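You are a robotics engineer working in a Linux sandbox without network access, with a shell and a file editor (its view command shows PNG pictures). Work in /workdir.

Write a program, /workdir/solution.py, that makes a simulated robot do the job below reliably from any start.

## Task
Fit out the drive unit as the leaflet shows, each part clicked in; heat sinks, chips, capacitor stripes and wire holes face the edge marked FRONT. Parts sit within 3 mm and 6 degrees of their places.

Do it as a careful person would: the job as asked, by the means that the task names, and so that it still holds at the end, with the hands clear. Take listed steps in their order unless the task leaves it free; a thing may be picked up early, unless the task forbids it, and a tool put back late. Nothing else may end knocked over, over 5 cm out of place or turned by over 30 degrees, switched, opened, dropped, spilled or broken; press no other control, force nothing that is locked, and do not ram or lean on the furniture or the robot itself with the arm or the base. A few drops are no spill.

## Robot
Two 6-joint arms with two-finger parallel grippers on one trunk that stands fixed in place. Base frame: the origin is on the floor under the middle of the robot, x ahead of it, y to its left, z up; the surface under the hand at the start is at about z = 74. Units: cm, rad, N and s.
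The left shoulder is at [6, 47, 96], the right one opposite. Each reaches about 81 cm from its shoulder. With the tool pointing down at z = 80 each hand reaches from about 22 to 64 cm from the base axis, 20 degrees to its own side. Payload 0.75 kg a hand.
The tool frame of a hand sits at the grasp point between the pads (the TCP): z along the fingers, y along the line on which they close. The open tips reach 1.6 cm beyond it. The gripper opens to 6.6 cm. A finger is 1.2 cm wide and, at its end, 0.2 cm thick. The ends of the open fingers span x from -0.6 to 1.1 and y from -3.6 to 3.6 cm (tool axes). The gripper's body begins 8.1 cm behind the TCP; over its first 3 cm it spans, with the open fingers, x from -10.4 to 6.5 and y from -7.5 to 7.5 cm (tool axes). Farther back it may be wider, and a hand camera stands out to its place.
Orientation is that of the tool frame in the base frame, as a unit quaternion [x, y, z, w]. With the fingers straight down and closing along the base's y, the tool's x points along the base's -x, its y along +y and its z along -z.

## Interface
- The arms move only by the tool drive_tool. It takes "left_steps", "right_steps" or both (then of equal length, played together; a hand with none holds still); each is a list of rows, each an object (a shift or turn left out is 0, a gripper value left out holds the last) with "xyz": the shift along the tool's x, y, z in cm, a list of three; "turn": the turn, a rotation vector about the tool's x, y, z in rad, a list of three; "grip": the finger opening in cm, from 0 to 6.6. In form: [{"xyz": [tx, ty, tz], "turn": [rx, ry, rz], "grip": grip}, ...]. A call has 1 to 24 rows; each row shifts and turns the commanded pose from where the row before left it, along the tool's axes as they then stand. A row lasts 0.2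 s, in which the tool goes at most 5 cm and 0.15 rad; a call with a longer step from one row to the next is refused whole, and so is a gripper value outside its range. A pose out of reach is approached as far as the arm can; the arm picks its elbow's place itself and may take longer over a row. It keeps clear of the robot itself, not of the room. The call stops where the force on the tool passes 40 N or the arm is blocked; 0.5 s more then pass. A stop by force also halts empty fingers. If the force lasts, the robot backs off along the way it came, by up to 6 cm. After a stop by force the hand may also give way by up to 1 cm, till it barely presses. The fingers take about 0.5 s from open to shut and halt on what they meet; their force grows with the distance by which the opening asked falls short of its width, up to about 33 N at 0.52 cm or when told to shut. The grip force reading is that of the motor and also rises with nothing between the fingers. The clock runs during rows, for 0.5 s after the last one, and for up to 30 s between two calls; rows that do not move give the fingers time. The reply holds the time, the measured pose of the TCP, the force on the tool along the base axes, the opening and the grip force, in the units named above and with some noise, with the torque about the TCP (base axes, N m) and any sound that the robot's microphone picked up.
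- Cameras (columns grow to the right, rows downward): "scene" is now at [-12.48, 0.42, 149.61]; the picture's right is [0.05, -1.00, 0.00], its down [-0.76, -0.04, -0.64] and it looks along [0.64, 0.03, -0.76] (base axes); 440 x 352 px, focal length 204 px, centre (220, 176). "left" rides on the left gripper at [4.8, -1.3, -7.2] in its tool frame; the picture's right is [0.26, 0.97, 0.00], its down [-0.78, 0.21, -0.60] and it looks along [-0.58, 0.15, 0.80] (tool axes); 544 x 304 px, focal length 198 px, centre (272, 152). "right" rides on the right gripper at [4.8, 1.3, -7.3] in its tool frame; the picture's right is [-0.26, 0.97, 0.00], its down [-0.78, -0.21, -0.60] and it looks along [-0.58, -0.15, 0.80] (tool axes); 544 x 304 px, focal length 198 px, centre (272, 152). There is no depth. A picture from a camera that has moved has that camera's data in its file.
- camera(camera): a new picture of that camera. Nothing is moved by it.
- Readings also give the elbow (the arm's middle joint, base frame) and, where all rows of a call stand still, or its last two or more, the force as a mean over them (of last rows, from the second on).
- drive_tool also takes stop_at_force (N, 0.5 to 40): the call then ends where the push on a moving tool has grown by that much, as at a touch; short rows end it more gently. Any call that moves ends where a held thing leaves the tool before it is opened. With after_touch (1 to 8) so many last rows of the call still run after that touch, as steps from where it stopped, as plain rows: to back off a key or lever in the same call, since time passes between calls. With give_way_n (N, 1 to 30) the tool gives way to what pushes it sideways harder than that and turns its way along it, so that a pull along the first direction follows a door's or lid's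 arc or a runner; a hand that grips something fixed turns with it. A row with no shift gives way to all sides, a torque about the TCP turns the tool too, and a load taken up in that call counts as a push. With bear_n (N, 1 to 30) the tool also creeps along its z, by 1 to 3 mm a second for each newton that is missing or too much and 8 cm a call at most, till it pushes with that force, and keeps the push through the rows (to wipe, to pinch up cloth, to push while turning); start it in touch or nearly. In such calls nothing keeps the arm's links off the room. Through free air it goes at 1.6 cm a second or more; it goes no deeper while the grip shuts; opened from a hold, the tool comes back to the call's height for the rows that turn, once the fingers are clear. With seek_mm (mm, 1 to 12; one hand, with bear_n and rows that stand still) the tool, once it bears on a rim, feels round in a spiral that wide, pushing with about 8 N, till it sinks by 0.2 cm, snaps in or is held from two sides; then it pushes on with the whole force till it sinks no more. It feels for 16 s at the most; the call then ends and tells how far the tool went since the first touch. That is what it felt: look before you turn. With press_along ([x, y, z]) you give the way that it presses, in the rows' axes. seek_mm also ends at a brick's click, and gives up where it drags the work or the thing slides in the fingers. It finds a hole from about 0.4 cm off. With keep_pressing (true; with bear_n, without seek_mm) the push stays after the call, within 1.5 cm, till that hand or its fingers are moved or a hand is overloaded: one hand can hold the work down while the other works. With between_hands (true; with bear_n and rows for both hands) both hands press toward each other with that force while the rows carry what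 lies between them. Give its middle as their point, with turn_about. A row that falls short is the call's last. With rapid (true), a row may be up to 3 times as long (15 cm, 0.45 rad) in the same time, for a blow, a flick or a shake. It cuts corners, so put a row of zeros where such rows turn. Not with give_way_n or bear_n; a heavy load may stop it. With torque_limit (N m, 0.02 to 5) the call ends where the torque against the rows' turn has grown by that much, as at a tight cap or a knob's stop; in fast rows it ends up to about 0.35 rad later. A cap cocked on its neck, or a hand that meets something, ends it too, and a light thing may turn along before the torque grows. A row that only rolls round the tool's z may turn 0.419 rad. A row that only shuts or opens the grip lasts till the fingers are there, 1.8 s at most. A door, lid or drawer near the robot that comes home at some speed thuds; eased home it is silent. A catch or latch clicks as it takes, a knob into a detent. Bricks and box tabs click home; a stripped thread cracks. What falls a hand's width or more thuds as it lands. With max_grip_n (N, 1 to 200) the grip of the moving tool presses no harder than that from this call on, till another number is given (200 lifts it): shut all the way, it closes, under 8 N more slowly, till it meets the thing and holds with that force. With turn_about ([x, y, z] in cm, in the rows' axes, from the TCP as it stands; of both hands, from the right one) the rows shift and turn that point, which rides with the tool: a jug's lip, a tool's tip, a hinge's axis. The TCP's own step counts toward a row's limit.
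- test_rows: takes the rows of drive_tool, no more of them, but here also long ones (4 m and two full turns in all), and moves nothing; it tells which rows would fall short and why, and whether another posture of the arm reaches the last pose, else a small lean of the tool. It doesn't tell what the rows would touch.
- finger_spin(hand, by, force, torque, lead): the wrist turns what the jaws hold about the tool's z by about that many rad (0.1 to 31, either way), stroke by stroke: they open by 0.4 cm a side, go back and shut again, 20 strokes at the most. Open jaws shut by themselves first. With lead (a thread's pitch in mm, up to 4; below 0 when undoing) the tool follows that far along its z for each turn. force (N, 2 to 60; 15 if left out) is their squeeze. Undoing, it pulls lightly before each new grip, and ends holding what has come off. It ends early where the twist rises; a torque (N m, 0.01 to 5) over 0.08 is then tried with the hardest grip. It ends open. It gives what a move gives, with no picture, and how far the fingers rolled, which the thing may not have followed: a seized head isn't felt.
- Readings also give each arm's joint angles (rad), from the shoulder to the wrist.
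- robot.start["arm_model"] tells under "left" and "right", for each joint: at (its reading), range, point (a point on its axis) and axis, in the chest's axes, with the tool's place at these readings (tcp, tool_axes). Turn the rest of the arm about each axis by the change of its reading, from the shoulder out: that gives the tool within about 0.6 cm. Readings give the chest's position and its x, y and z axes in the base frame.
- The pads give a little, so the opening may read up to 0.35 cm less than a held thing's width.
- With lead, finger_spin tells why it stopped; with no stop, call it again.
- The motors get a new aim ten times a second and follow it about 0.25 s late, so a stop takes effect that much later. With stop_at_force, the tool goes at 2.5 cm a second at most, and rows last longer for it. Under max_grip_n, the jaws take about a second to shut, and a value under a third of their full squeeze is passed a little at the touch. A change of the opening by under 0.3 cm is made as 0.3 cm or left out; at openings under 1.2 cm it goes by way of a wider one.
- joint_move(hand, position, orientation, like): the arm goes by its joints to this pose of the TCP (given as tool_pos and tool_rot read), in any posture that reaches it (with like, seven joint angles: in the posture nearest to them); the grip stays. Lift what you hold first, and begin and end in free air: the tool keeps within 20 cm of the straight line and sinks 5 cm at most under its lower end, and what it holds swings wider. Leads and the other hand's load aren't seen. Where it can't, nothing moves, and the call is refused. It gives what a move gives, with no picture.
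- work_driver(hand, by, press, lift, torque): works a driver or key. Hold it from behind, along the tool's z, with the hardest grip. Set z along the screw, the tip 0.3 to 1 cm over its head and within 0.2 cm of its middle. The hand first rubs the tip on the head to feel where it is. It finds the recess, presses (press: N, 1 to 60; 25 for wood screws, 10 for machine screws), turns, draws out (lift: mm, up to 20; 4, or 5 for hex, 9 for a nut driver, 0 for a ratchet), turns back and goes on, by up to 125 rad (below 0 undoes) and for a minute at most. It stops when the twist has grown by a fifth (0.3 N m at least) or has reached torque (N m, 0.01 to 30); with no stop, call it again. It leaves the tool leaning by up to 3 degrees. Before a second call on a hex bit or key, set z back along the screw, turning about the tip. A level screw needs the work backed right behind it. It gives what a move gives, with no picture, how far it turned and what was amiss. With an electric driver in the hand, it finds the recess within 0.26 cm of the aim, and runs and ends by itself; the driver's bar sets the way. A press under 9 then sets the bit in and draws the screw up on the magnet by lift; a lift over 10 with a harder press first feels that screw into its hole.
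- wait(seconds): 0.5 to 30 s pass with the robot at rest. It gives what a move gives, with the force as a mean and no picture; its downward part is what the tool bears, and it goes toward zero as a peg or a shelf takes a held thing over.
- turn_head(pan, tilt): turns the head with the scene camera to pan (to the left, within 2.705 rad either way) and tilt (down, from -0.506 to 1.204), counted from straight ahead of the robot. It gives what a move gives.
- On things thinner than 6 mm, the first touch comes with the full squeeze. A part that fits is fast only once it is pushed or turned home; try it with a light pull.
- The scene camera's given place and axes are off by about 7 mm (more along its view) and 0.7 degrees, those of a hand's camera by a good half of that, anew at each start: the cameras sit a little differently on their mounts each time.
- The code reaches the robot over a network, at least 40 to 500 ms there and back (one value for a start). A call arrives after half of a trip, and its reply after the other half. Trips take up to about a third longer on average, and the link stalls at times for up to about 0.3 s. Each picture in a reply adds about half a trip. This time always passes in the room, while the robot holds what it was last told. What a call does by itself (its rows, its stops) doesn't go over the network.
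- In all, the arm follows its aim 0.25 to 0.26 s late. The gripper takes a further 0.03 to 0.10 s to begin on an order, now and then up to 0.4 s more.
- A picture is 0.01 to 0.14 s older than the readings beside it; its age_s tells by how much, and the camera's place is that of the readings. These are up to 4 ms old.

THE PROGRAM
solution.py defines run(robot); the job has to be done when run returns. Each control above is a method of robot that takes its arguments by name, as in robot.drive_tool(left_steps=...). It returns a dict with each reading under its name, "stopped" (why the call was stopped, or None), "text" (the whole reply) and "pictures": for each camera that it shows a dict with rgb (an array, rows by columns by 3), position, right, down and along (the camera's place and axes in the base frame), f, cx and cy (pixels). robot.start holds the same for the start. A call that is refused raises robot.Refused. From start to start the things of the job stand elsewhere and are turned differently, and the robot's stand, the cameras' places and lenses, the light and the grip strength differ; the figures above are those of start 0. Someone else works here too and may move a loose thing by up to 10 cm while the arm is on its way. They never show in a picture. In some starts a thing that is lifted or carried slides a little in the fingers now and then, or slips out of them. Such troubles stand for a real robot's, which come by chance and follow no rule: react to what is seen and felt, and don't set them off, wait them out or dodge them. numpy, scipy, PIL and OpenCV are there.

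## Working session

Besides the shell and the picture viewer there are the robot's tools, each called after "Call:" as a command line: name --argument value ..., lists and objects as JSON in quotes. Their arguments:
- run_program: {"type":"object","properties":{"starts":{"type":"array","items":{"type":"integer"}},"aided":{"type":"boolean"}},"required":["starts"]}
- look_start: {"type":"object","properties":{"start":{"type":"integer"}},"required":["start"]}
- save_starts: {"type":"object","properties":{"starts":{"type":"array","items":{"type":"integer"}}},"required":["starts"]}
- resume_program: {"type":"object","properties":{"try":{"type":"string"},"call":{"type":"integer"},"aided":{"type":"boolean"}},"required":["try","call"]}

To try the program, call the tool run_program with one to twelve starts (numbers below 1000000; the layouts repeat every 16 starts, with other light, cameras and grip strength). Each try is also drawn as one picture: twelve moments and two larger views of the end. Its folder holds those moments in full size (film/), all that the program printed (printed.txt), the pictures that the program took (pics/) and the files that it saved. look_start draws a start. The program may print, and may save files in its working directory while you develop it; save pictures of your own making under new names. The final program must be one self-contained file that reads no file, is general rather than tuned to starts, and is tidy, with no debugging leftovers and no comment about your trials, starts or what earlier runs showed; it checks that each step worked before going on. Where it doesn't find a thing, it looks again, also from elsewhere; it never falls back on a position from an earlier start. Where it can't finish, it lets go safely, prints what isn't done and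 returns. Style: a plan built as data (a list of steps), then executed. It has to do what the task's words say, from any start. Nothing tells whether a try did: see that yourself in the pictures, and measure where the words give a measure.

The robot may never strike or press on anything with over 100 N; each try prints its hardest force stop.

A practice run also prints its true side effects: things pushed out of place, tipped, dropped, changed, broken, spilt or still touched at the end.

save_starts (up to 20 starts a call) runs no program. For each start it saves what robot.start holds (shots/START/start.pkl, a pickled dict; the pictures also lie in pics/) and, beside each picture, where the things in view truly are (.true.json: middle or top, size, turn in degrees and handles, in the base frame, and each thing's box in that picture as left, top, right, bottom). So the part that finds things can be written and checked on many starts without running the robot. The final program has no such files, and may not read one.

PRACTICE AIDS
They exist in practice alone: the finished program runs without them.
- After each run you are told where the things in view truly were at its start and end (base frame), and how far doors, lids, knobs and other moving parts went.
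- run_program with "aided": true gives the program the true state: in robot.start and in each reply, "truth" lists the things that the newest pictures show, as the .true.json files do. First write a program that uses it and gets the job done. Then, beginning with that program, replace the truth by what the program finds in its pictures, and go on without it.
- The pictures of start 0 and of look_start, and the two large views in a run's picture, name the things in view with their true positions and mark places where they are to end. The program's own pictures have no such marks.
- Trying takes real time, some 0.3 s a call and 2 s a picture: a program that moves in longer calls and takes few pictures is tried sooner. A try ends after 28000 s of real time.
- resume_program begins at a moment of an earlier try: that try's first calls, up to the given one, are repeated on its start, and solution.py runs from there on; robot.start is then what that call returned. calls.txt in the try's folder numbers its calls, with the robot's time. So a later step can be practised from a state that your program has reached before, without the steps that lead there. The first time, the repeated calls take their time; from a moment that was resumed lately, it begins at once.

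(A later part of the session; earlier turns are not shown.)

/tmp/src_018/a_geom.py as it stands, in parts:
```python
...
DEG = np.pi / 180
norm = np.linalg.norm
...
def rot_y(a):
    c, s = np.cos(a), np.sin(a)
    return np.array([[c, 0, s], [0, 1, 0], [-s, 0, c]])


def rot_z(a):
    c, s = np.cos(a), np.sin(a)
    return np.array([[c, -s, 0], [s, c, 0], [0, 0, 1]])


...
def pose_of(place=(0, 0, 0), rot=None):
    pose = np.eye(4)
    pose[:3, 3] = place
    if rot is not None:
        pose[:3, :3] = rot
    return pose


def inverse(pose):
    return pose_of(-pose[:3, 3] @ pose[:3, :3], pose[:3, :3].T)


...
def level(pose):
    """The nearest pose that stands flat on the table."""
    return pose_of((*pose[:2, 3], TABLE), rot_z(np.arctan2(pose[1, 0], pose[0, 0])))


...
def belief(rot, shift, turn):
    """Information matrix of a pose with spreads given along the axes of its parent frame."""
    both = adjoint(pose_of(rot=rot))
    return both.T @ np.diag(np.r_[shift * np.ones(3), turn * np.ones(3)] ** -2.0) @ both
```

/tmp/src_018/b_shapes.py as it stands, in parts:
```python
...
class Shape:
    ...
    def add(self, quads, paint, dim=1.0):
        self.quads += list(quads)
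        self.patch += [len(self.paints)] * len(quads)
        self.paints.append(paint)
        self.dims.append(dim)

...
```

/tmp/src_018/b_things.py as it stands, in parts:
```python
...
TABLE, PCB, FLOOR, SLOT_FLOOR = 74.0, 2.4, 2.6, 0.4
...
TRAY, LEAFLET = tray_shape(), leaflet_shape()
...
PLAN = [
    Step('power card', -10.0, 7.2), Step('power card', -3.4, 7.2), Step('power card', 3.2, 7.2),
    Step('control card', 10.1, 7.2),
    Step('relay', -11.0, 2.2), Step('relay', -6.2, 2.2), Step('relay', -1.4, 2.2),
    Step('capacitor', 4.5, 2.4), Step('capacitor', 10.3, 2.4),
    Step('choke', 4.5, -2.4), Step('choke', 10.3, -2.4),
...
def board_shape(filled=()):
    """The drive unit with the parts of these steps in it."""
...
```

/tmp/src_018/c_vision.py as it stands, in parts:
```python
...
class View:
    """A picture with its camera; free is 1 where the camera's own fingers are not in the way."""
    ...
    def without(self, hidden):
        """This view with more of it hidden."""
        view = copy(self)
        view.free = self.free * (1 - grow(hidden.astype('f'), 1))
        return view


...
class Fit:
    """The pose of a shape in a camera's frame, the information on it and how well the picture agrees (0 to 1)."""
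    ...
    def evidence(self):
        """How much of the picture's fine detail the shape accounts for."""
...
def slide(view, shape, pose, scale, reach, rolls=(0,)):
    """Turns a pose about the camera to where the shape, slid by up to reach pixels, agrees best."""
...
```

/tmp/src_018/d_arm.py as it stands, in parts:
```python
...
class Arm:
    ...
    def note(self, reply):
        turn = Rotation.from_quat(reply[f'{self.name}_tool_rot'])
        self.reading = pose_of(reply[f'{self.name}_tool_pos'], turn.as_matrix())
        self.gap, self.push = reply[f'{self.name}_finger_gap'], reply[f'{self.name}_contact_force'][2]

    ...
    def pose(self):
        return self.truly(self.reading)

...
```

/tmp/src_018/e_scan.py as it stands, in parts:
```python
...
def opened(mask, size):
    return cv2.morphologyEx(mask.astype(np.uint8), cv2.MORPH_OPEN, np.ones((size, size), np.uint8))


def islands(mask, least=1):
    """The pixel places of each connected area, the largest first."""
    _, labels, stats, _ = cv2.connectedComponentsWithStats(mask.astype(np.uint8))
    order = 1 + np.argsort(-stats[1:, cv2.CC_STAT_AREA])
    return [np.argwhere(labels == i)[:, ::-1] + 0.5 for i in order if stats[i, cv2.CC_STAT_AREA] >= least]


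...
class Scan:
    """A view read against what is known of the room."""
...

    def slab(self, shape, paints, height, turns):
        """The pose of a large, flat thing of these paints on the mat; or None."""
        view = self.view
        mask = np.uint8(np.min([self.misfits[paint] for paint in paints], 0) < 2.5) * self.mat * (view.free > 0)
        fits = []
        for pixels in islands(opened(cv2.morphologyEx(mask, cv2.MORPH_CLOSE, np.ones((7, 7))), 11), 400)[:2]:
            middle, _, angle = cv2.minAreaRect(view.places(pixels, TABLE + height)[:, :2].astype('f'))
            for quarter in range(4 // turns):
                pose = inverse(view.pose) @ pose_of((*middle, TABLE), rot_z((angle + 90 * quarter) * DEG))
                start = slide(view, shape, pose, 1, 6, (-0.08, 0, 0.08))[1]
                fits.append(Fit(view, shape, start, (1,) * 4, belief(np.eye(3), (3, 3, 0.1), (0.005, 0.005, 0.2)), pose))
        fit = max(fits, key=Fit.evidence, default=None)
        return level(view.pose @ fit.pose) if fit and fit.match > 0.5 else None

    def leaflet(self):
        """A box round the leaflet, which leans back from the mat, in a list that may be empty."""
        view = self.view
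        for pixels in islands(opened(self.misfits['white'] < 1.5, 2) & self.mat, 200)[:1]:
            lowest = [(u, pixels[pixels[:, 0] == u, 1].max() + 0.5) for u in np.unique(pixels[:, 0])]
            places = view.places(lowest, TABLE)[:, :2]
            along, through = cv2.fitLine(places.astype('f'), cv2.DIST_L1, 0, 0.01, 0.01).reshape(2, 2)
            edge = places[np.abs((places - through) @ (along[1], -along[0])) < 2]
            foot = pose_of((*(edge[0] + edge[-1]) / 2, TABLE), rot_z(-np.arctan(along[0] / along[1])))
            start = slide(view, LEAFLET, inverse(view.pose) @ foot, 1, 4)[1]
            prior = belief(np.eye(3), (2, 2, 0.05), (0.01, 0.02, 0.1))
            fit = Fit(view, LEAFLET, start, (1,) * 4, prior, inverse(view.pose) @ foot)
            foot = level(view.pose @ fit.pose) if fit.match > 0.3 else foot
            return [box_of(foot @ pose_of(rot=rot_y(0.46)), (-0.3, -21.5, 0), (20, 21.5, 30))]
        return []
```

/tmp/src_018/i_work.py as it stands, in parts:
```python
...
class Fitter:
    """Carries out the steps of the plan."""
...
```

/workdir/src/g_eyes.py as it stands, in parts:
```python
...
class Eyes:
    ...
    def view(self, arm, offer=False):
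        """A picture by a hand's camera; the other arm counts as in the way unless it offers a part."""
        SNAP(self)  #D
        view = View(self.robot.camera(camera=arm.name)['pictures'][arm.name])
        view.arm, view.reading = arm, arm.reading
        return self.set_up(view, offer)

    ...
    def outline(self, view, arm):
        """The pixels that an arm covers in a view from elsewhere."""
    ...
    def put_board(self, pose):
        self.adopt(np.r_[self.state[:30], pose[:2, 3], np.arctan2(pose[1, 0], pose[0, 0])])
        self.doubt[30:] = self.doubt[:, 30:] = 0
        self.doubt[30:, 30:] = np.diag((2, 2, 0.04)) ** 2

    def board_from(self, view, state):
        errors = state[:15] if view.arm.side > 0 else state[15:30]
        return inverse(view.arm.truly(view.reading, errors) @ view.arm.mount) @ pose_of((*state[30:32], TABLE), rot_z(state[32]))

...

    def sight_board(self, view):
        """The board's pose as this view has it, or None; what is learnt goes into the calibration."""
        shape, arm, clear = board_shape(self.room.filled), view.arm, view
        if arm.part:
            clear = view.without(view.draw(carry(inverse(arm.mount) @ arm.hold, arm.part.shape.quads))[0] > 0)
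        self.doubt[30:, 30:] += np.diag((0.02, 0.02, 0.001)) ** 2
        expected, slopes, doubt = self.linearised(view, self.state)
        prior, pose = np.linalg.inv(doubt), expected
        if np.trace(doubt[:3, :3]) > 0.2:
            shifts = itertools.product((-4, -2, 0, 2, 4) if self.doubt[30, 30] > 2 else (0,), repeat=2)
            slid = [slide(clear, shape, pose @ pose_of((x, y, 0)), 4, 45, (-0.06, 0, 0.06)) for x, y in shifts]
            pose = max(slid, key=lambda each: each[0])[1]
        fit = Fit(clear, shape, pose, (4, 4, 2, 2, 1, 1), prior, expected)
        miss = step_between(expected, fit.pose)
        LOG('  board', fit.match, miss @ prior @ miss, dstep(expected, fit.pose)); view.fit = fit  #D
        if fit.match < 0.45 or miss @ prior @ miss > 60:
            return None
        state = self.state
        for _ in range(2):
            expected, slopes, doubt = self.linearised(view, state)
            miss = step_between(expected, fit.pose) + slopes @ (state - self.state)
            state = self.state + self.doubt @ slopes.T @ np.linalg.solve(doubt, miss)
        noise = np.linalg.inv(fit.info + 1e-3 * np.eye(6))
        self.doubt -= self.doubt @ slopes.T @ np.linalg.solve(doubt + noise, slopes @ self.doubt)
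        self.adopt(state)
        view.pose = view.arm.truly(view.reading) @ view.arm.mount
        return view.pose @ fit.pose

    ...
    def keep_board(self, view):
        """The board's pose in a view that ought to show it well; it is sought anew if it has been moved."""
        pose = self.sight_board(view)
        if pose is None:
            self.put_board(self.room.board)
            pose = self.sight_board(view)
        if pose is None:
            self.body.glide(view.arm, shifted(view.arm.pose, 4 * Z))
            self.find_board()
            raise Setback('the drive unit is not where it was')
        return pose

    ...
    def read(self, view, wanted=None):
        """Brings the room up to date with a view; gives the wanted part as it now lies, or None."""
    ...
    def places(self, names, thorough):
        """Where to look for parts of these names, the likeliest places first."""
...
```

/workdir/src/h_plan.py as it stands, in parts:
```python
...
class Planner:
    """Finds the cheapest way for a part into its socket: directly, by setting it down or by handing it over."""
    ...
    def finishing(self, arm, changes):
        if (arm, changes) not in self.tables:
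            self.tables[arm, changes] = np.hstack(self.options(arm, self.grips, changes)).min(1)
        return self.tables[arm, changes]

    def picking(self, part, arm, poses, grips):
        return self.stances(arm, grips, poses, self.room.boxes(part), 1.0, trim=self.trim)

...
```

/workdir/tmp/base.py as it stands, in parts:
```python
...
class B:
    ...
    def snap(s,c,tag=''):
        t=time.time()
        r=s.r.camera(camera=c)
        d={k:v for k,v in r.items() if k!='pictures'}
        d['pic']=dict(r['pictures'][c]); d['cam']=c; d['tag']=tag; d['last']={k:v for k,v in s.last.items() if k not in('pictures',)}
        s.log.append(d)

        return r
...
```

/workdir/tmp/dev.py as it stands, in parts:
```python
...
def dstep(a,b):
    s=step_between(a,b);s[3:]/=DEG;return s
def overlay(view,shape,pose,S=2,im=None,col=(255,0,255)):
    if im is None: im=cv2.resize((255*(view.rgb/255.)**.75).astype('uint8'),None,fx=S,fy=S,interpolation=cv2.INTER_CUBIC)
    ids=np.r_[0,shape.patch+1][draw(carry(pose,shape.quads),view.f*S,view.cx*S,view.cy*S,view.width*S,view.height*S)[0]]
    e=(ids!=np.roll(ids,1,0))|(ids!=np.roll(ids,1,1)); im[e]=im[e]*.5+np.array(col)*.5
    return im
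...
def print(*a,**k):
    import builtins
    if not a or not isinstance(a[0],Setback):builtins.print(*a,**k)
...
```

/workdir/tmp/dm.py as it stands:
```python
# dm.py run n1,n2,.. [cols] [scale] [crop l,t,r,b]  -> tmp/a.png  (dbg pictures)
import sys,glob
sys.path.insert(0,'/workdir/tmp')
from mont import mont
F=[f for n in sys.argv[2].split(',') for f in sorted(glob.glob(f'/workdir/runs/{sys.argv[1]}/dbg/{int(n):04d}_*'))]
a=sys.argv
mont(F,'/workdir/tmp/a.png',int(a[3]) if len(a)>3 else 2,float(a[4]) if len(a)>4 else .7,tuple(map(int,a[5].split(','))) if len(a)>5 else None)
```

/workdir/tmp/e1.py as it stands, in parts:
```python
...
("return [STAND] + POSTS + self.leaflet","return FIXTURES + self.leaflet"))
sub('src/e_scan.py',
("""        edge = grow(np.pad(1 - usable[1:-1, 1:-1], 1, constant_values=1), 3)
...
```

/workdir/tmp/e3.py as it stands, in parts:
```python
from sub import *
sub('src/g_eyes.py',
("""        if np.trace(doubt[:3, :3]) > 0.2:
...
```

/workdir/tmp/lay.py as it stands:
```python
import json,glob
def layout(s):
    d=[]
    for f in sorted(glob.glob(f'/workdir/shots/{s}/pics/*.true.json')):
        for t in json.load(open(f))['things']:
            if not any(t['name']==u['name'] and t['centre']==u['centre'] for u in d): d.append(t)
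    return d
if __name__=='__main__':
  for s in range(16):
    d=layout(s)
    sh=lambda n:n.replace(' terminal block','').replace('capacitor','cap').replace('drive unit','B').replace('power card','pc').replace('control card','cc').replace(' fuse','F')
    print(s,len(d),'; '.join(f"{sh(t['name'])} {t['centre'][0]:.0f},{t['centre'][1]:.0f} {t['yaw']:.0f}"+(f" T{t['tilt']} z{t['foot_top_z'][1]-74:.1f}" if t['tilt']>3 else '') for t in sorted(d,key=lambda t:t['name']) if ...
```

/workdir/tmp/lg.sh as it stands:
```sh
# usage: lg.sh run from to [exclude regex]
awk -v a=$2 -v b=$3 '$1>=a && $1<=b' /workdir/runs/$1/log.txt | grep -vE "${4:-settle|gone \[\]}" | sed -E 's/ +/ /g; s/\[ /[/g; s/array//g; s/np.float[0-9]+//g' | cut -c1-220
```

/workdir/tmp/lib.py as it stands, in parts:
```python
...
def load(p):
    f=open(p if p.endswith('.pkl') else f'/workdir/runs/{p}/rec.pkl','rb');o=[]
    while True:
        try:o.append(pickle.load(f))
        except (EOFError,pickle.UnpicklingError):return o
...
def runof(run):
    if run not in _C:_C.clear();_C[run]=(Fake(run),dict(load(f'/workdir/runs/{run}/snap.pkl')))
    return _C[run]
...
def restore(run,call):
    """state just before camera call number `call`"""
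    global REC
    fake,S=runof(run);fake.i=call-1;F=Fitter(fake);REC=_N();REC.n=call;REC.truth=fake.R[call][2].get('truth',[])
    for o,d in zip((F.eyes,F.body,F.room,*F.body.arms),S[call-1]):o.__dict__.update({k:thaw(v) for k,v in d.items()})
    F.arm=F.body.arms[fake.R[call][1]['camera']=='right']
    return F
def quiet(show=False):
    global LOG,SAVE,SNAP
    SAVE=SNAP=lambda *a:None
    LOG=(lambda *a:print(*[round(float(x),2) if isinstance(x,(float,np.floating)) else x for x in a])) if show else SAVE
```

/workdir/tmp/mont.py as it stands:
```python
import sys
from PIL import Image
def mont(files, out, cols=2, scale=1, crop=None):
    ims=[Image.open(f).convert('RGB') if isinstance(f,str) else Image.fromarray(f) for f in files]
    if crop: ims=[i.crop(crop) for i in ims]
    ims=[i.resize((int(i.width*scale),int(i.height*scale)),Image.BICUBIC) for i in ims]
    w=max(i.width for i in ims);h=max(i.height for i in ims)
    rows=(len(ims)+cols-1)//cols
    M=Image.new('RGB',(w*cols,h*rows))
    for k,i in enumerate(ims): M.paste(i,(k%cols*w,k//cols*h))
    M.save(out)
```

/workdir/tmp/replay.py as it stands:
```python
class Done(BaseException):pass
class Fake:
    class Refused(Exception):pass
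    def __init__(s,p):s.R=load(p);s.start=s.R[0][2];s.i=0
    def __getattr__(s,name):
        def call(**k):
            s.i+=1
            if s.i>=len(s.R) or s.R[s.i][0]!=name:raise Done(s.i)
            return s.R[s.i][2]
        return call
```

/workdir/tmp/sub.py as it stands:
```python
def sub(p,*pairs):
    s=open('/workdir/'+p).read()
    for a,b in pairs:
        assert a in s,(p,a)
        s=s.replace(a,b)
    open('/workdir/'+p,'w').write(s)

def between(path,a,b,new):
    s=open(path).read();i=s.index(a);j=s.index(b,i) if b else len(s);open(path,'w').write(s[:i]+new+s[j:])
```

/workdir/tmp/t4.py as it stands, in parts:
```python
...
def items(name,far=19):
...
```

```bash
cd /workdir && sh tmp/lg.sh 018_start16 885 927 press | cut -c1-170; sh tmp/lg.sh 018_start16 740 856 'press|settle' | grep -E "board|SEEN" | cut -c1-170; cat > tmp/c9.py <<'EOF'
exec(open('/workdir/tmp/lib.py').read())
quiet(True)
ims=[]
for c in (860,872):
    F=restore('018_start16',c);v=F.eyes.view(F.arm);print(F.arm.name,F.arm.joints,F.arm.pose[:3,3])
    e=F.eyes.board_from(v,F.eyes.state)
    F.eyes.sight_board(v)
    ims+=[overlay(v,board_shape(F.room.filled),e),overlay(v,board_shape(F.room.filled),v.fit.pose)]
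mont(ims,'/workdir/tmp/a.png',2,0.75)
EOF
python3 tmp/c9.py
```

```text
894 1478 SETBACK the drive unit is not in sight
894 1478 move 0 2.22 0
896 1482 hold firm 0.55 1920 loose 0.52 1872 [-0.07 0.17 0.21 -2.44 0.16 -0.13]
896 1482 board 0.59 53.82 [0.24 0.18 0.18 1.92 -0.07 0.59]
896 1482 settle [-0.24 0.39 -3.54] [-0.83 1.74 -0.41]
897 1485 settle [0.31 -0.25 0.35] [0.28 -0.58 -0.26]
898 1486 settle [-0.17 0.2 -0.33] [-0.27 0.38 0.65]
899 1486 hold firm 0.53 748 loose 0.62 652 [-0. 0.17 -0.21 8.02 0.22 -0.2 ]
899 1486 board 0.63 3.65 [-0.04 0.14 -0.03 0.05 0.07 -0.44]
899 1486 settle [0.07 0.09 -1.42] [-0.04 -2.37 0.98]
900 1489 settle [0.13 -0.12 0.5 ] [0.25 -0.39 -0.47]
901 1490 settle [0.03 -0.07 0.43] [0.19 -0.13 -0.34]
901 1490 over [0.06 0.04 1.17 0.13 -0.33 -0.2 ]
922 1516 << ['heard: snap']
924 1517 SEEN 4-way terminal block True [-0.04 -0.02 0.05 0.02 -0.53 -0.8 ] lean 30.97 []
927 1525 END [] cpu 73.05
767 1247 board 0.62 29.71 [-0.12 0.29 0.33 -0.62 -0.17 -0.58]
770 1257 board 0.74 14.18 [-0.3 -0.02 0.16 -0.01 0.05 0.26]
773 1266 board 0.69 39.61 [0.1 0.09 0.33 -0.37 -0.64 -0.15]
776 1276 board 0.75 2.95 [-0.09 -0.01 0.1 0.01 0.02 -0.01]
779 1286 board 0.69 17.13 [-0.07 0.11 0.24 -0.22 -0.26 -0.29]
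791 1304 board 0.79 10.11 [-0.01 -0.09 -0.18 -0.14 0.01 -0.36]
793 1307 board 0.67 7.88 [0.12 -0.11 0.1 0.05 0.06 0. ]
809 1327 SEEN 2-way terminal block True [0.18 0.01 -0.32 -0.18 -0.6 -0.44] lean 21.69 [('true', ([-0.1 , -0.29, 0.1 ]), -1.0, 2)]
813 1337 board 0.56 24.69 [-0.15 0.08 -0.4 0.54 0.33 0.29]
817 1344 board 0.38 8.75 [-0.08 0.26 -0.06 0.42 -0.11 0.14]
839 1384 board 0.59 9.0 [-0.24 0.03 0.24 -0.43 0.56 -0.39]
842 1393 board 0.78 10.7 [0.11 -0.07 0.13 0.04 -0.32 -0.19]
845 1402 board 0.62 5.42 [-0.06 -0.05 0.16 -0.13 0.48 -0.1 ]
847 1406 board 0.72 17.21 [-0.06 0.06 0.02 -0.03 0.64 -0.6 ]
849 1409 board 0.6 4.2 [-0.14 0.08 0.02 0.1 0.24 0.01]
left [-0.86  1.18  0.54  0.4   1.04 -0.88] [54.01  1.96 85.59]
  board 0.63 63.91 [ 0.2   0.13  0.07  1.84 -0.37  0.36]
left [-0.85  1.16  0.57  0.39  1.02 -0.87] [54.21  2.47 85.5 ]
  board 0.66 115.85 [ 0.16  0.13  0.24  2.81 -0.3   0.37]
```

View /workdir/tmp/a.png

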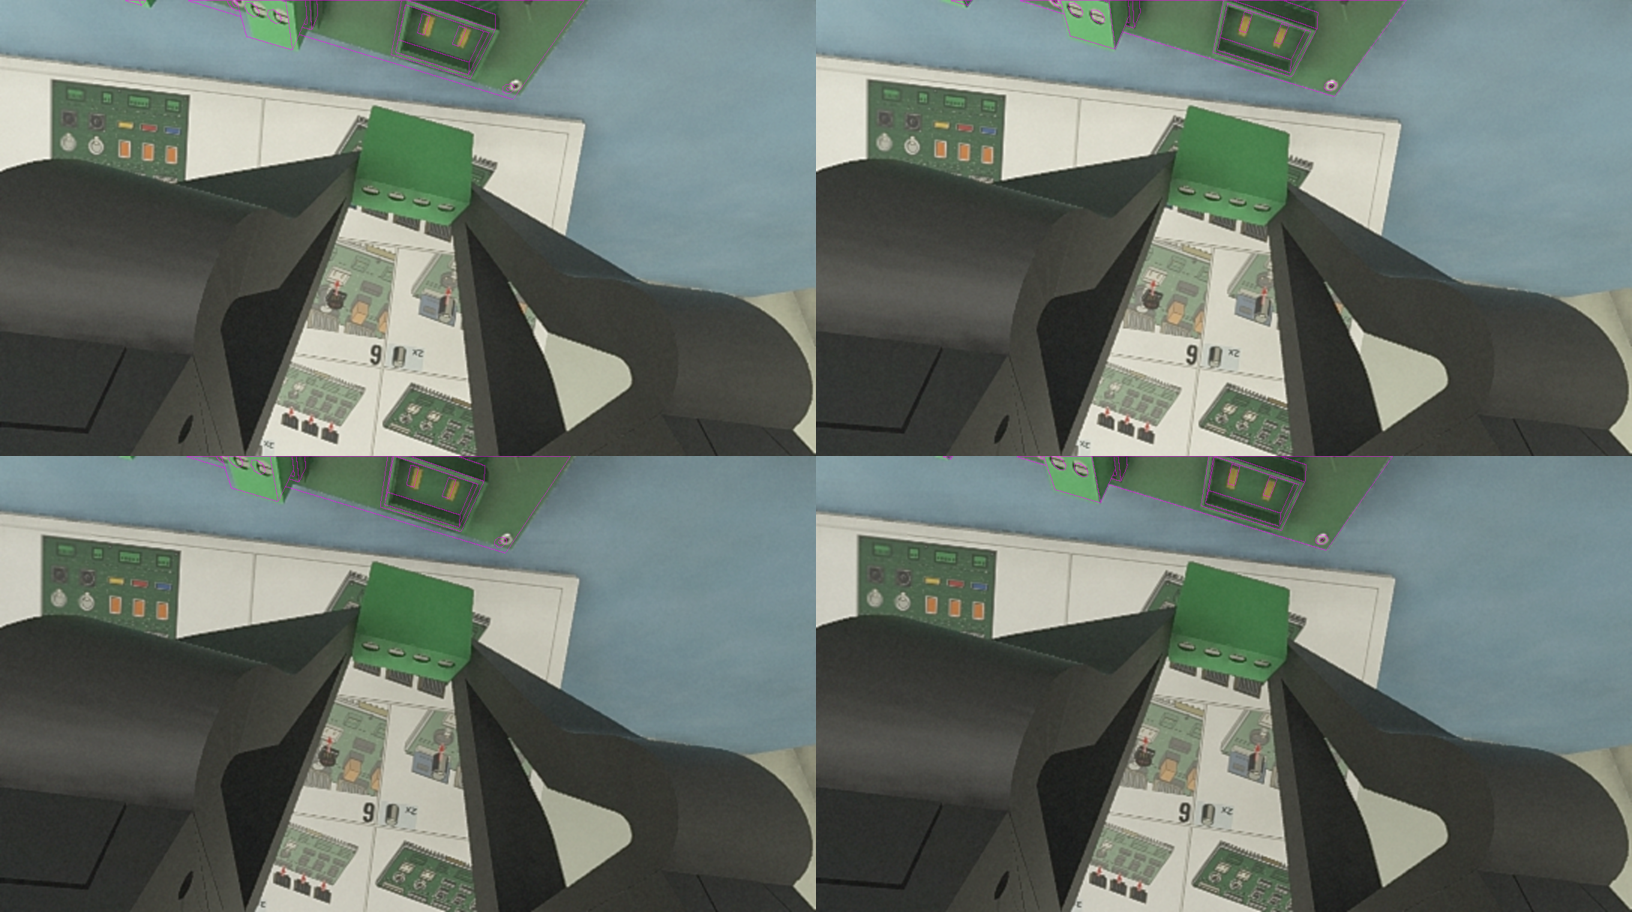

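```bash
cd /workdir && cat > tmp/c9.py <<'EOF'
exec(open('/workdir/tmp/lib.py').read())
quiet(True)
fake,S=runof('018_start16');R=fake.R
ims=[]
for c in [i for i in range(860,872) if R[i][1].get('camera')=='scene'][:2]:
    F=restore('018_start16',860)
    for a in F.body.arms:a.note(R[c-1][2])
    view=View(R[c][2]['pictures']['scene'])
    for arm in F.body.arms: view=view.without(F.eyes.outline(view,arm))
    scan=Scan(view,F.room)
    mask = np.uint8(np.min([scan.misfits[paint] for paint in ('pcb','leaf')], 0) < 2.5) * scan.mat * (view.free > 0)
    ims+=[view.rgb]+[np.dstack([m*255,mask*255,scan.mat*128]).astype('uint8') for m in [opened(cv2.morphologyEx(mask, cv2.MORPH_CLOSE, np.ones((k,k))), 11) for k in (7,13)]]
    print(scan.slab(board_shape(F.room.filled), ('pcb', 'leaf'), PCB, 1))
    shape=board_shape(F.room.filled);pose=inverse(view.pose)@F.room.board
    start = slide(view, shape, pose, 1, 25, (-0.08, 0, 0.08))[1]
    fit=Fit(view, shape, start, (1,) * 4, belief(np.eye(3), (3, 3, 0.1), (0.005, 0.005, 0.2)), pose)
    print(fit.match,fit.evidence(),dstep(pose,fit.pose))
mont(ims,'/workdir/tmp/a.png',3,1.0)
EOF
python3 tmp/c9.py
```

```text
None
0.8401024341583252 2459.666015625 [ 0.76 -0.35  0.02 -0.16 -0.16  1.09]
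None
0.8462139964103699 2338.15869140625 [ 0.67 -0.38  0.02 -0.22 -0.16  0.95]
```

View /workdir/tmp/a.png

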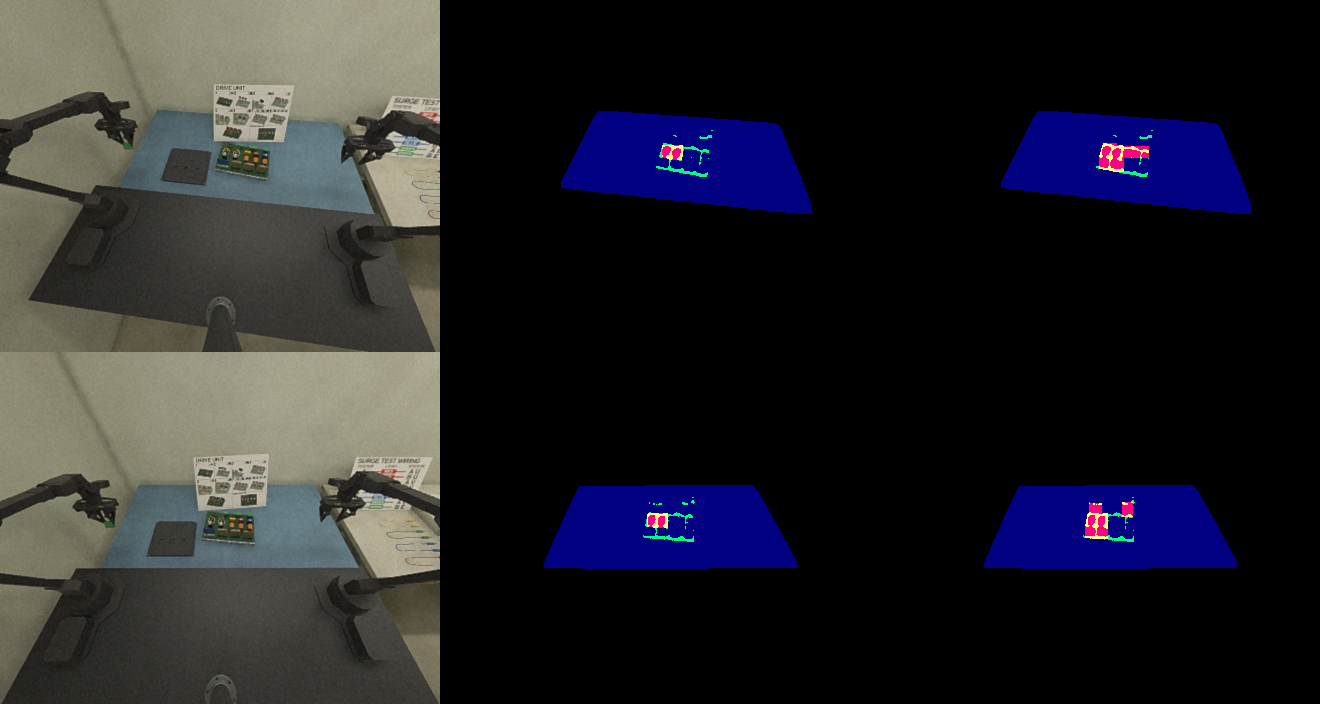

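```bash
cd /workdir && cat > tmp/e4.py <<'EOF'
from sub import *
between('src/e_scan.py',"    def slab(","    def leaflet(",'''    def slab(self, shape, paints, height, turns, last=None):
        """The pose of a large, flat thing, sought by its paints and round where it was last seen; or None."""
        view = self.view
        mask = np.uint8(np.min([self.misfits[paint] for paint in paints], 0) < 2.5) * self.mat * (view.free > 0)
        rough = [] if last is None else [(last @ pose_of(rot=rot_z(0.24 * i)), 30) for i in range(-2, 3)]
        for pixels in islands(opened(cv2.morphologyEx(mask, cv2.MORPH_CLOSE, np.ones((7, 7))), 11), 400)[:2]:
            middle, _, angle = cv2.minAreaRect(view.places(pixels, TABLE + height)[:, :2].astype('f'))
            rough += [(pose_of((*middle, TABLE), rot_z((angle + 90 * quarter) * DEG)), 6) for quarter in range(4 // turns)]
        fits, prior = [], belief(np.eye(3), (3, 3, 0.1), (0.005, 0.005, 0.2))
        for pose, reach in rough:
            pose = inverse(view.pose) @ pose
            fits.append(Fit(view, shape, slide(view, shape, pose, 1, reach, (-0.08, 0, 0.08))[1], (1,) * 4, prior, pose))
        fit = max(fits, key=Fit.evidence, default=None)
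        return level(view.pose @ fit.pose) if fit and fit.match > 0.5 else None

''')
sub('src/g_eyes.py',
("('pcb', 'leaf'), PCB, 1)","('pcb', 'leaf'), PCB, 1, self.room.board)"),
("""    def sight_board(self, view):
        \"\"\"The board's pose as this view has it, or None; what is learnt goes into the calibration.\"\"\"
""","""    def sight_board(self, view, surprise=60):
        \"\"\"The board's pose as this view has it, or None; a pose that is no surprise goes into the calibration.\"\"\"
"""),
("""        prior, pose = np.linalg.inv(doubt), expected
""","""        prior, starts = np.linalg.inv(doubt), [expected]
"""),
("""            slid = [slide(clear, shape, pose @ pose_of((x, y, 0)), 4, 45, (-0.06, 0, 0.06)) for x, y in shifts]
            pose = max(slid, key=lambda each: each[0])[1]
        fit = Fit(clear, shape, pose, (4, 4, 2, 2, 1, 1), prior, expected)
""","""            slid = [slide(clear, shape, expected @ pose_of((x, y, 0)), 4, 45, (-0.06, 0, 0.06)) for x, y in shifts]
            starts += [pose for _, pose in sorted(slid, key=lambda each: -each[0])[:4]]
        fit = max((Fit(clear, shape, start, (4, 4, 2, 2, 1, 1), prior, expected) for start in starts), key=Fit.evidence)
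"""),
("""        if fit.match < 0.45 or miss @ prior @ miss > 60:
            return None
""","""        if fit.match < 0.45 or miss @ prior @ miss > surprise:
            return None
        if miss @ prior @ miss > 60:
            return view.pose @ fit.pose
"""),
("""            self.put_board(self.room.board)
            pose = self.sight_board(view)
""","""            self.put_board(self.room.board)
            pose = self.sight_board(view, 200)
"""))
EOF
PYTHONPATH=tmp python3 tmp/e4.py; sh tmp/lg.sh 018_start24 40 146 'press|settle|blob|gone|board|tray|hold' | cut -c1-190 | tail -40; cat > tmp/c8.py <<'EOF'
exec(open('/workdir/tmp/lib.py').read())
quiet()
S=runof('018_start24')[1];n=min(k for k in S if k>144)+1
F=restore('018_start24',n);print(F.room.filled);pl=Planner(F.body,PLAN[2]);g=pl.grips
L,R=F.body.arms
part=[p for p in F.room.parts if p.name=='power card'][0]
for a in (L,R):
    c=pl.picking(part,a,part.pose[None],g)[0];print(a.name,'pickable',np.isfinite(c).sum(),[np.isfinite(pl.finishing(a,k)).sum() for k in range(4)],[(c+pl.finishing(a,k)).min() for k in range(4)])
print(part.pose,[(p.name,p.middle) for p in F.room.parts if norm(p.middle-part.middle)<8]);print(F.room.leaflet)
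EOF
python3 tmp/c8.py
```

```text
54 108 look at [42.23 -41.7 75.5 ] 0
56 112 look at [52.73 18.14 76.8 ] 1
58 116 look at [46.78 17.51 76.8 ] 0
60 119 look at [67.47 -12.05 75.5 ] 0
62 123 look at [52.6 25.35 76.8 ] 1
64 130 STEP Step(part='power card', x=-10.0, y=7.2) cpu 15.18
64 130 plan 0 0.69 pick 0.28 skew 0.0 left close[0. 1. 0.] along[0.26 0. -0.97] tip[0.1 -0.5 3.4]
68 142 wanted ('power card', 0.95, 2.3, ([-0.35, -0.02, 0.08, -0.44, 1.88, 0.56]), 1)
68 142 cost 0.28 0.26 sunk -0.08
73 150 shut 1.12 1.23 [0.05 -0.03 0.07 0.19 0.4 0.07]
76 154 move 0 0.31 0
81 165 over [-0.06 0.02 1.47 0.11 -0.13 -0.05]
100 189 << ['heard: snap']
102 191 SEEN power card True [-0. 0.08 -0.05 0.71 -0.03 -0.21] lean 13.99 [('true', ([-0.08, -0.74, 0.1 ]), 0.0, 1)]
104 195 STEP Step(part='power card', x=-3.4, y=7.2) cpu 17.15
104 195 plan 1 4.7 pick 0.16 skew 0.0 left close[0. 1. 0.] along[-0.13 0. 0.99] tip[-1.7 -0.5 3.3]
106 202 wanted ('power card', 0.91, 1.9, ([1.05, -1.14, 6.36, -0.15, 174.64, 16.88]), 1)
106 202 cost 0.16 inf sunk 0.17
106 202 plan 0 1.81 pick 0.51 skew 0.0 left close[0. 1. 0.] along[0.5 0. -0.87] tip[0.3 -0.5 3.5]
108 206 wanted ('power card', 0.96, 2.9, ([-0.75, -0.03, -0.02, -0.15, 0.55, 0.2 ]), 1)
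108 206 cost 0.51 0.49 sunk 0.02
113 215 shut 1.1 1.23 [-0.07 -0.06 0.01 0.32 0.02 0.33]
116 219 move 0 1.24 0
122 232 over [0.01 0.02 1.48 -0.06 -0.02 0.64]
136 250 << ['heard: snap']
138 251 SEEN power card True [0.05 0.03 -0.02 0.83 -0.25 -0.08] lean 29.65 [('true', ([-0.08, -0.77, 0. ]), 0.0, 1)]
140 256 STEP Step(part='power card', x=3.2, y=7.2) cpu 22.13
140 256 plan 3 14.32 pick 6.82 skew -9.0 right close[0. 1. 0.] along[-1. 0. 0.] tip[1.1 -0.5 3.9]
144 275 wanted ('power card', 0.7, 4.0, ([0.41, 0.37, 0.02, -2.09, -0.18, -0.64]), 1)
144 275 cost 3.25 inf sunk 0.0
144 275 SETBACK no grip leads from the power card to its socket
145 285 SETBACK no grip leads from the power card to its socket
145 285 SETBACK no grip leads from the power card to its socket
145 285 SETBACK no grip leads from the power card to its socket
145 285 SETBACK no grip leads from the power card to its socket
145 285 SETBACK no grip leads from the power card to its socket
145 285 SETBACK no grip leads from the power card to its socket
145 285 SETBACK no grip leads from the power card to its socket
145 285 SETBACK no grip leads from the power card to its socket
145 285 SETBACK no grip leads from the power card to its socket
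(Step(part='power card', x=-10.0, y=7.2), Step(part='power card', x=-3.4, y=7.2))
left pickable 0 [np.int64(41), np.int64(669), np.int64(972), np.int64(957)] [np.float64(inf), np.float64(inf), np.float64(inf), np.float64(inf)]
right pickable 0 [np.int64(77), np.int64(659), np.int64(937), np.int64(937)] [np.float64(inf), np.float64(inf), np.float64(inf), np.float64(inf)]
[[ -0.24   0.01   0.97  64.67]
 [ -0.84  -0.51  -0.2  -13.65]
 [  0.49  -0.86   0.13  73.49]
 [  0.     0.     0.     1.  ]] [('power card', array([ 67.19, -13.92,  74.27]))]
[Box(pose=array([[ 0.79, -0.47,  0.39, 88.74],
       [ 0.42,  0.88,  0.21, -0.95],
       [-0.44,  0.  ,  0.9 , 83.07],
       [ 0.  ,  0.  ,  0.  ,  1.  ]]), half=array([10.15, 21.5 , 15.  ]))]
```

```bash
cd /workdir && sh tmp/lg.sh 018_start24 20 146 'press|settle|gone \[\]|board|tray|hold' | grep -E "look|power card|None|control" | cut -c1-150 | head -60; ls runs/018_start24/dbg | head -40 | tr '\n' ' '; python3 tmp/dm.py 018_start24 56,60,58,144 2 0.7
```

```text
21 45 look at [67.07 31.8 75.5 ] 0
23 49 look at [51.36 29.48 76.8 ] 0
25 52 blob [54.35 27.42 75.5 ] ('power card', ([52.84, 30.17, 78.57]), 'up', ([0.08, 0.22, -0.97]), 0.58, 1.9, 1)
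25 52 look at [51.57 22.9 76.8 ] 0
27 55 look at [46.69 21.96 76.8 ] 0
29 57 blob [47.86 22.17 76.8 ] ('control card', ([47.29, 22.16, 77.1 ]), 'up', ([0. , 0.02, 1. ]), 0.8, 2.7, 1)
29 57 blob [55.78 29.72 75.5 ] None
29 57 look at [73.47 21.46 75.5 ] 0
31 61 look at [52.42 15.87 76.8 ] 0
33 64 look at [24.6 15.84 75.5 ] 0
35 68 look at [59.6 8.95 75.5 ] 0
37 72 look at [40.08 6.4 75.5 ] 0
39 75 blob [40.69 -1.61 77.9 ] None
39 75 look at [48.37 5.54 75.5 ] 0
41 78 look at [67.37 -8.39 75.5 ] 0
44 88 look at [25.26 -9.48 75.5 ] 0
46 92 look at [39.11 -24.48 75.5 ] 0
48 96 look at [51.65 -29.54 75.5 ] 0
50 99 look at [24.88 -32.37 75.5 ] 0
52 104 look at [65.85 -33.59 75.5 ] 0
54 108 look at [42.23 -41.7 75.5 ] 0
56 112 look at [52.73 18.14 76.8 ] 1
58 116 look at [46.78 17.51 76.8 ] 0
60 119 look at [67.47 -12.05 75.5 ] 0
62 123 blob [67.74 -13.25 75.5 ] ('power card', ([67.22, -13.34, 74.47]), 'up', ([0.48, -0.86, 0.17]), 0.63, 3.6, 2)
62 123 look at [52.6 25.35 76.8 ] 1
64 130 blob [52.48 24.85 76.8 ] ('power card', ([52.33, 25.03, 76.91]), 'up', ([0.01, 0.03, 1. ]), 0.96, 3.6, 1)
64 130 blob [45.49 21.51 76.8 ] None
64 130 STEP Step(part='power card', x=-10.0, y=7.2) cpu 15.18
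68 142 wanted ('power card', 0.95, 2.3, ([-0.35, -0.02, 0.08, -0.44, 1.88, 0.56]), 1)
102 191 SEEN power card True [-0. 0.08 -0.05 0.71 -0.03 -0.21] lean 13.99 [('true', ([-0.08, -0.74, 0.1 ]), 0.0, 1)]
104 195 STEP Step(part='power card', x=-3.4, y=7.2) cpu 17.15
106 202 wanted ('power card', 0.91, 1.9, ([1.05, -1.14, 6.36, -0.15, 174.64, 16.88]), 1)
108 206 wanted ('power card', 0.96, 2.9, ([-0.75, -0.03, -0.02, -0.15, 0.55, 0.2 ]), 1)
138 251 SEEN power card True [0.05 0.03 -0.02 0.83 -0.25 -0.08] lean 29.65 [('true', ([-0.08, -0.77, 0. ]), 0.0, 1)]
140 256 STEP Step(part='power card', x=3.2, y=7.2) cpu 22.13
144 275 wanted ('power card', 0.7, 4.0, ([0.41, 0.37, 0.02, -2.09, -0.18, -0.64]), 1)
144 275 SETBACK no grip leads from the power card to its socket
145 285 SETBACK no grip leads from the power card to its socket
145 285 SETBACK no grip leads from the power card to its socket
145 285 SETBACK no grip leads from the power card to its socket
145 285 SETBACK no grip leads from the power card to its socket
145 285 SETBACK no grip leads from the power card to its socket
145 285 SETBACK no grip leads from the power card to its socket
145 285 SETBACK no grip leads from the power card to its socket
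145 285 SETBACK no grip leads from the power card to its socket
145 285 SETBACK no grip leads from the power card to its socket
0023_read.jpg 0025_read.jpg 0027_read.jpg 0029_read.jpg 0031_read.jpg 0033_read.jpg 0035_read.jpg 0037_read.jpg 0039_read.jpg 0041_read.jpg 0044_read.jpg 0046_read.jpg 0048_read.jpg 0050_read.jpg 0052_read.jpg 0054_read.jpg 0056_read.jpg 0058_read.jpg 0060_read.jpg 0062_read.jpg 0064_read.jpg 0068_read.jpg 0076_hold.jpg 0078_hold.jpg 0080_hold.jpg 0106_read.jpg 0108_read.jpg 0116_hold.jpg 0118_hold.jpg 0120_hold.jpg 0144_read.jpg 0149_read.jpg 0156_hold.jpg 0159_hold.jpg 0161_offer.jpg 0163_offer.jpg 0169_hold.jpg 0171_hold.jpg 0173_hold.jpg 0195_read.jpg 
```

View /workdir/tmp/a.png

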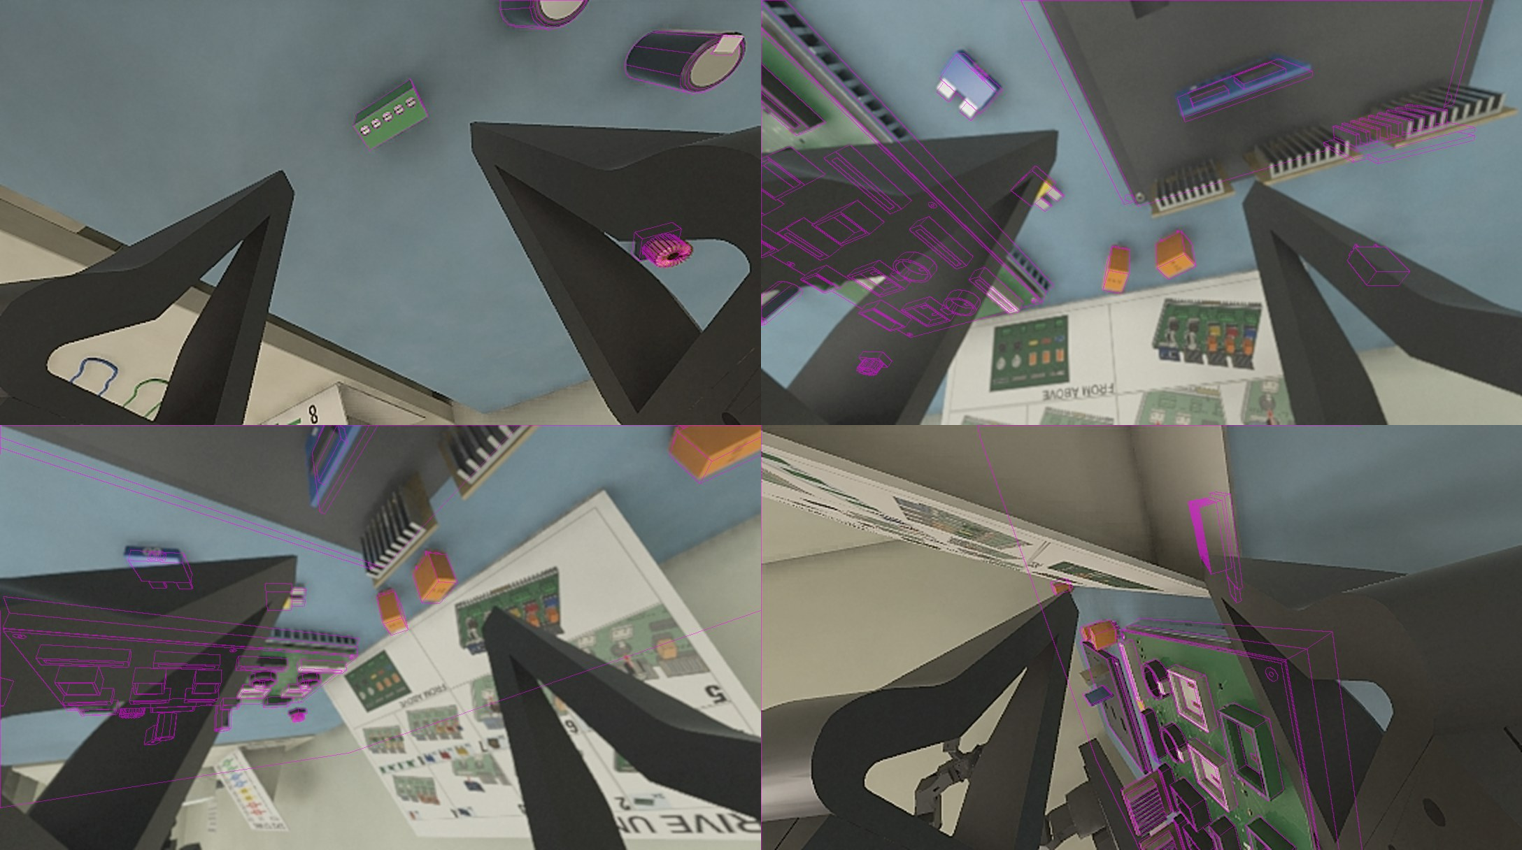

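```bash
cd /workdir && cat > tmp/c10.py <<'EOF'
exec(open('/workdir/tmp/lib.py').read())
quiet()
out=[]
for d in sorted(glob.glob('/workdir/runs/01[3-8]_start*')):
    run=os.path.basename(d)
    if not os.path.exists(d+'/snap.pkl') or run.startswith('017'):continue
    f=open(d+'/rec.pkl','rb');R=[]
    try:
        for _ in range(26):R.append(pickle.load(f))
    except Exception: pass
    cs=[i for i,r in enumerate(R) if r[1].get('camera')=='scene']
    if not cs:continue
    c=cs[0];last=[r[2] for r in R[:c] if 'left_tool_pos' in r[2]][-1]
    out.append((run,R[c][2]['pictures']['scene'],{k:v for k,v in last.items() if k not in('pictures',)}))
pickle.dump(out,open('/workdir/tmp/scenes.pkl','wb'));print([o[0] for o in out])
EOF
python3 tmp/c10.py; cat > tmp/c11.py <<'EOF'
exec(open('/workdir/tmp/lib.py').read())
quiet()
class Rb:pass
seen=set();ims=[]
for run,pic,last in sorted(pickle.load(open('/workdir/tmp/scenes.pkl','rb')),key=lambda o:int(o[0].split('start')[1])%16):
    s=int(run.split('start')[1])
    if s in seen:continue
    seen.add(s)
    rb=Rb();rb.start=last;F=Fitter(rb);view=View(pic)
    for arm in F.body.arms: view=view.without(F.eyes.outline(view,arm))
    scan=Scan(view,F.room);t=time.time();b=scan.leaflet();t=time.time()-t
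    if not b:print(s,'none');continue
    foot=b[0].pose@pose_of((-9.85,0,-15))@pose_of(rot=rot_y(-0.46))
    fit=Fit(view,LEAFLET,inverse(view.pose)@foot,(1,),belief(np.eye(3),0.01,0.001))
    print(s%16,s,foot[:2,3],round(np.arctan2(foot[1,0],foot[0,0])/DEG),round(fit.match,2),round(fit.evidence()),round(t,2))
    if str(s) in sys.argv[1:]:
        im=overlay(view,LEAFLET,inverse(view.pose)@foot,S=3);m=opened(scan.misfits['white']<1.5,2)
        ims+=[im[120:570,330:990],cv2.resize(np.dstack([m*255,(m&scan.mat)*255,scan.mat*128]).astype('uint8'),None,fx=3,fy=3,interpolation=0)[120:570,330:990]]
if ims:mont(ims,'/workdir/tmp/a.png',2 if len(ims)<5 else 4,0.8 if len(ims)<5 else 0.55)
EOF
python3 tmp/c11.py 24
```

```text
['014_start1', '014_start7', '015_start1', '015_start10', '015_start11', '015_start4', '015_start7', '015_start8', '016_start0', '016_start12', '016_start13', '016_start14', '016_start15', '016_start2', '016_start3', '016_start5', '016_start6', '016_start9', '018_start16', '018_start17', '018_start20', '018_start21', '018_start24', '018_start25', '018_start26', '018_start27', '018_start30', '018_start39']
0 0 [61.66 -6.98] 7 0.53 1311 0.04
0 16 [62.19 -7.43] 4 0.58 956 0.04
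1 1 [61.5  -9.47] 2 0.6 1268 0.04
1 17 [59.63 -7.7 ] 2 0.57 1180 0.04
2 2 [ 68.43 -14.76] 1 0.46 946 0.04
3 3 [68.71 -0.91] 4 0.49 871 0.03
4 4 [67.33 -1.44] -2 0.46 607 0.03
4 20 [69.13 -2.54] -2 0.38 674 0.03
5 5 [66.35 -5.14] 3 0.52 1133 0.04
5 21 [67.94 -5.73] 2 0.57 1103 0.04
6 6 [74.09 -4.94] 1 0.5 1007 0.04
7 7 [57.69 -1.07] 2 0.5 1041 0.04
7 39 [57.99 -1.  ] 2 0.53 1452 0.05
8 8 [65.6   5.23] -5 0.54 1001 0.04
8 24 [65.39  6.56] -5 0.5 994 0.04
9 9 [67.15 -4.8 ] -4 0.59 1122 0.05
9 25 [71.39 -5.86] -4 0.34 718 0.04
10 10 [70.34 -4.18] -1 0.51 875 0.03
10 26 [71.5 -5.3] -2 0.51 972 0.03
11 11 [67.75  9.31] 4 0.41 999 0.04
11 27 [69.53  9.64] 4 0.42 655 0.04
12 12 [64.45  5.25] 0 0.45 816 0.04
13 13 [68.91 -5.72] 2 0.46 799 0.04
14 14 [ 71.33 -12.26] 2 0.57 1206 0.05
14 30 [ 70.09 -12.29] 2 0.51 1058 0.04
15 15 [61.36 -9.18] 4 0.4 882 0.04
```

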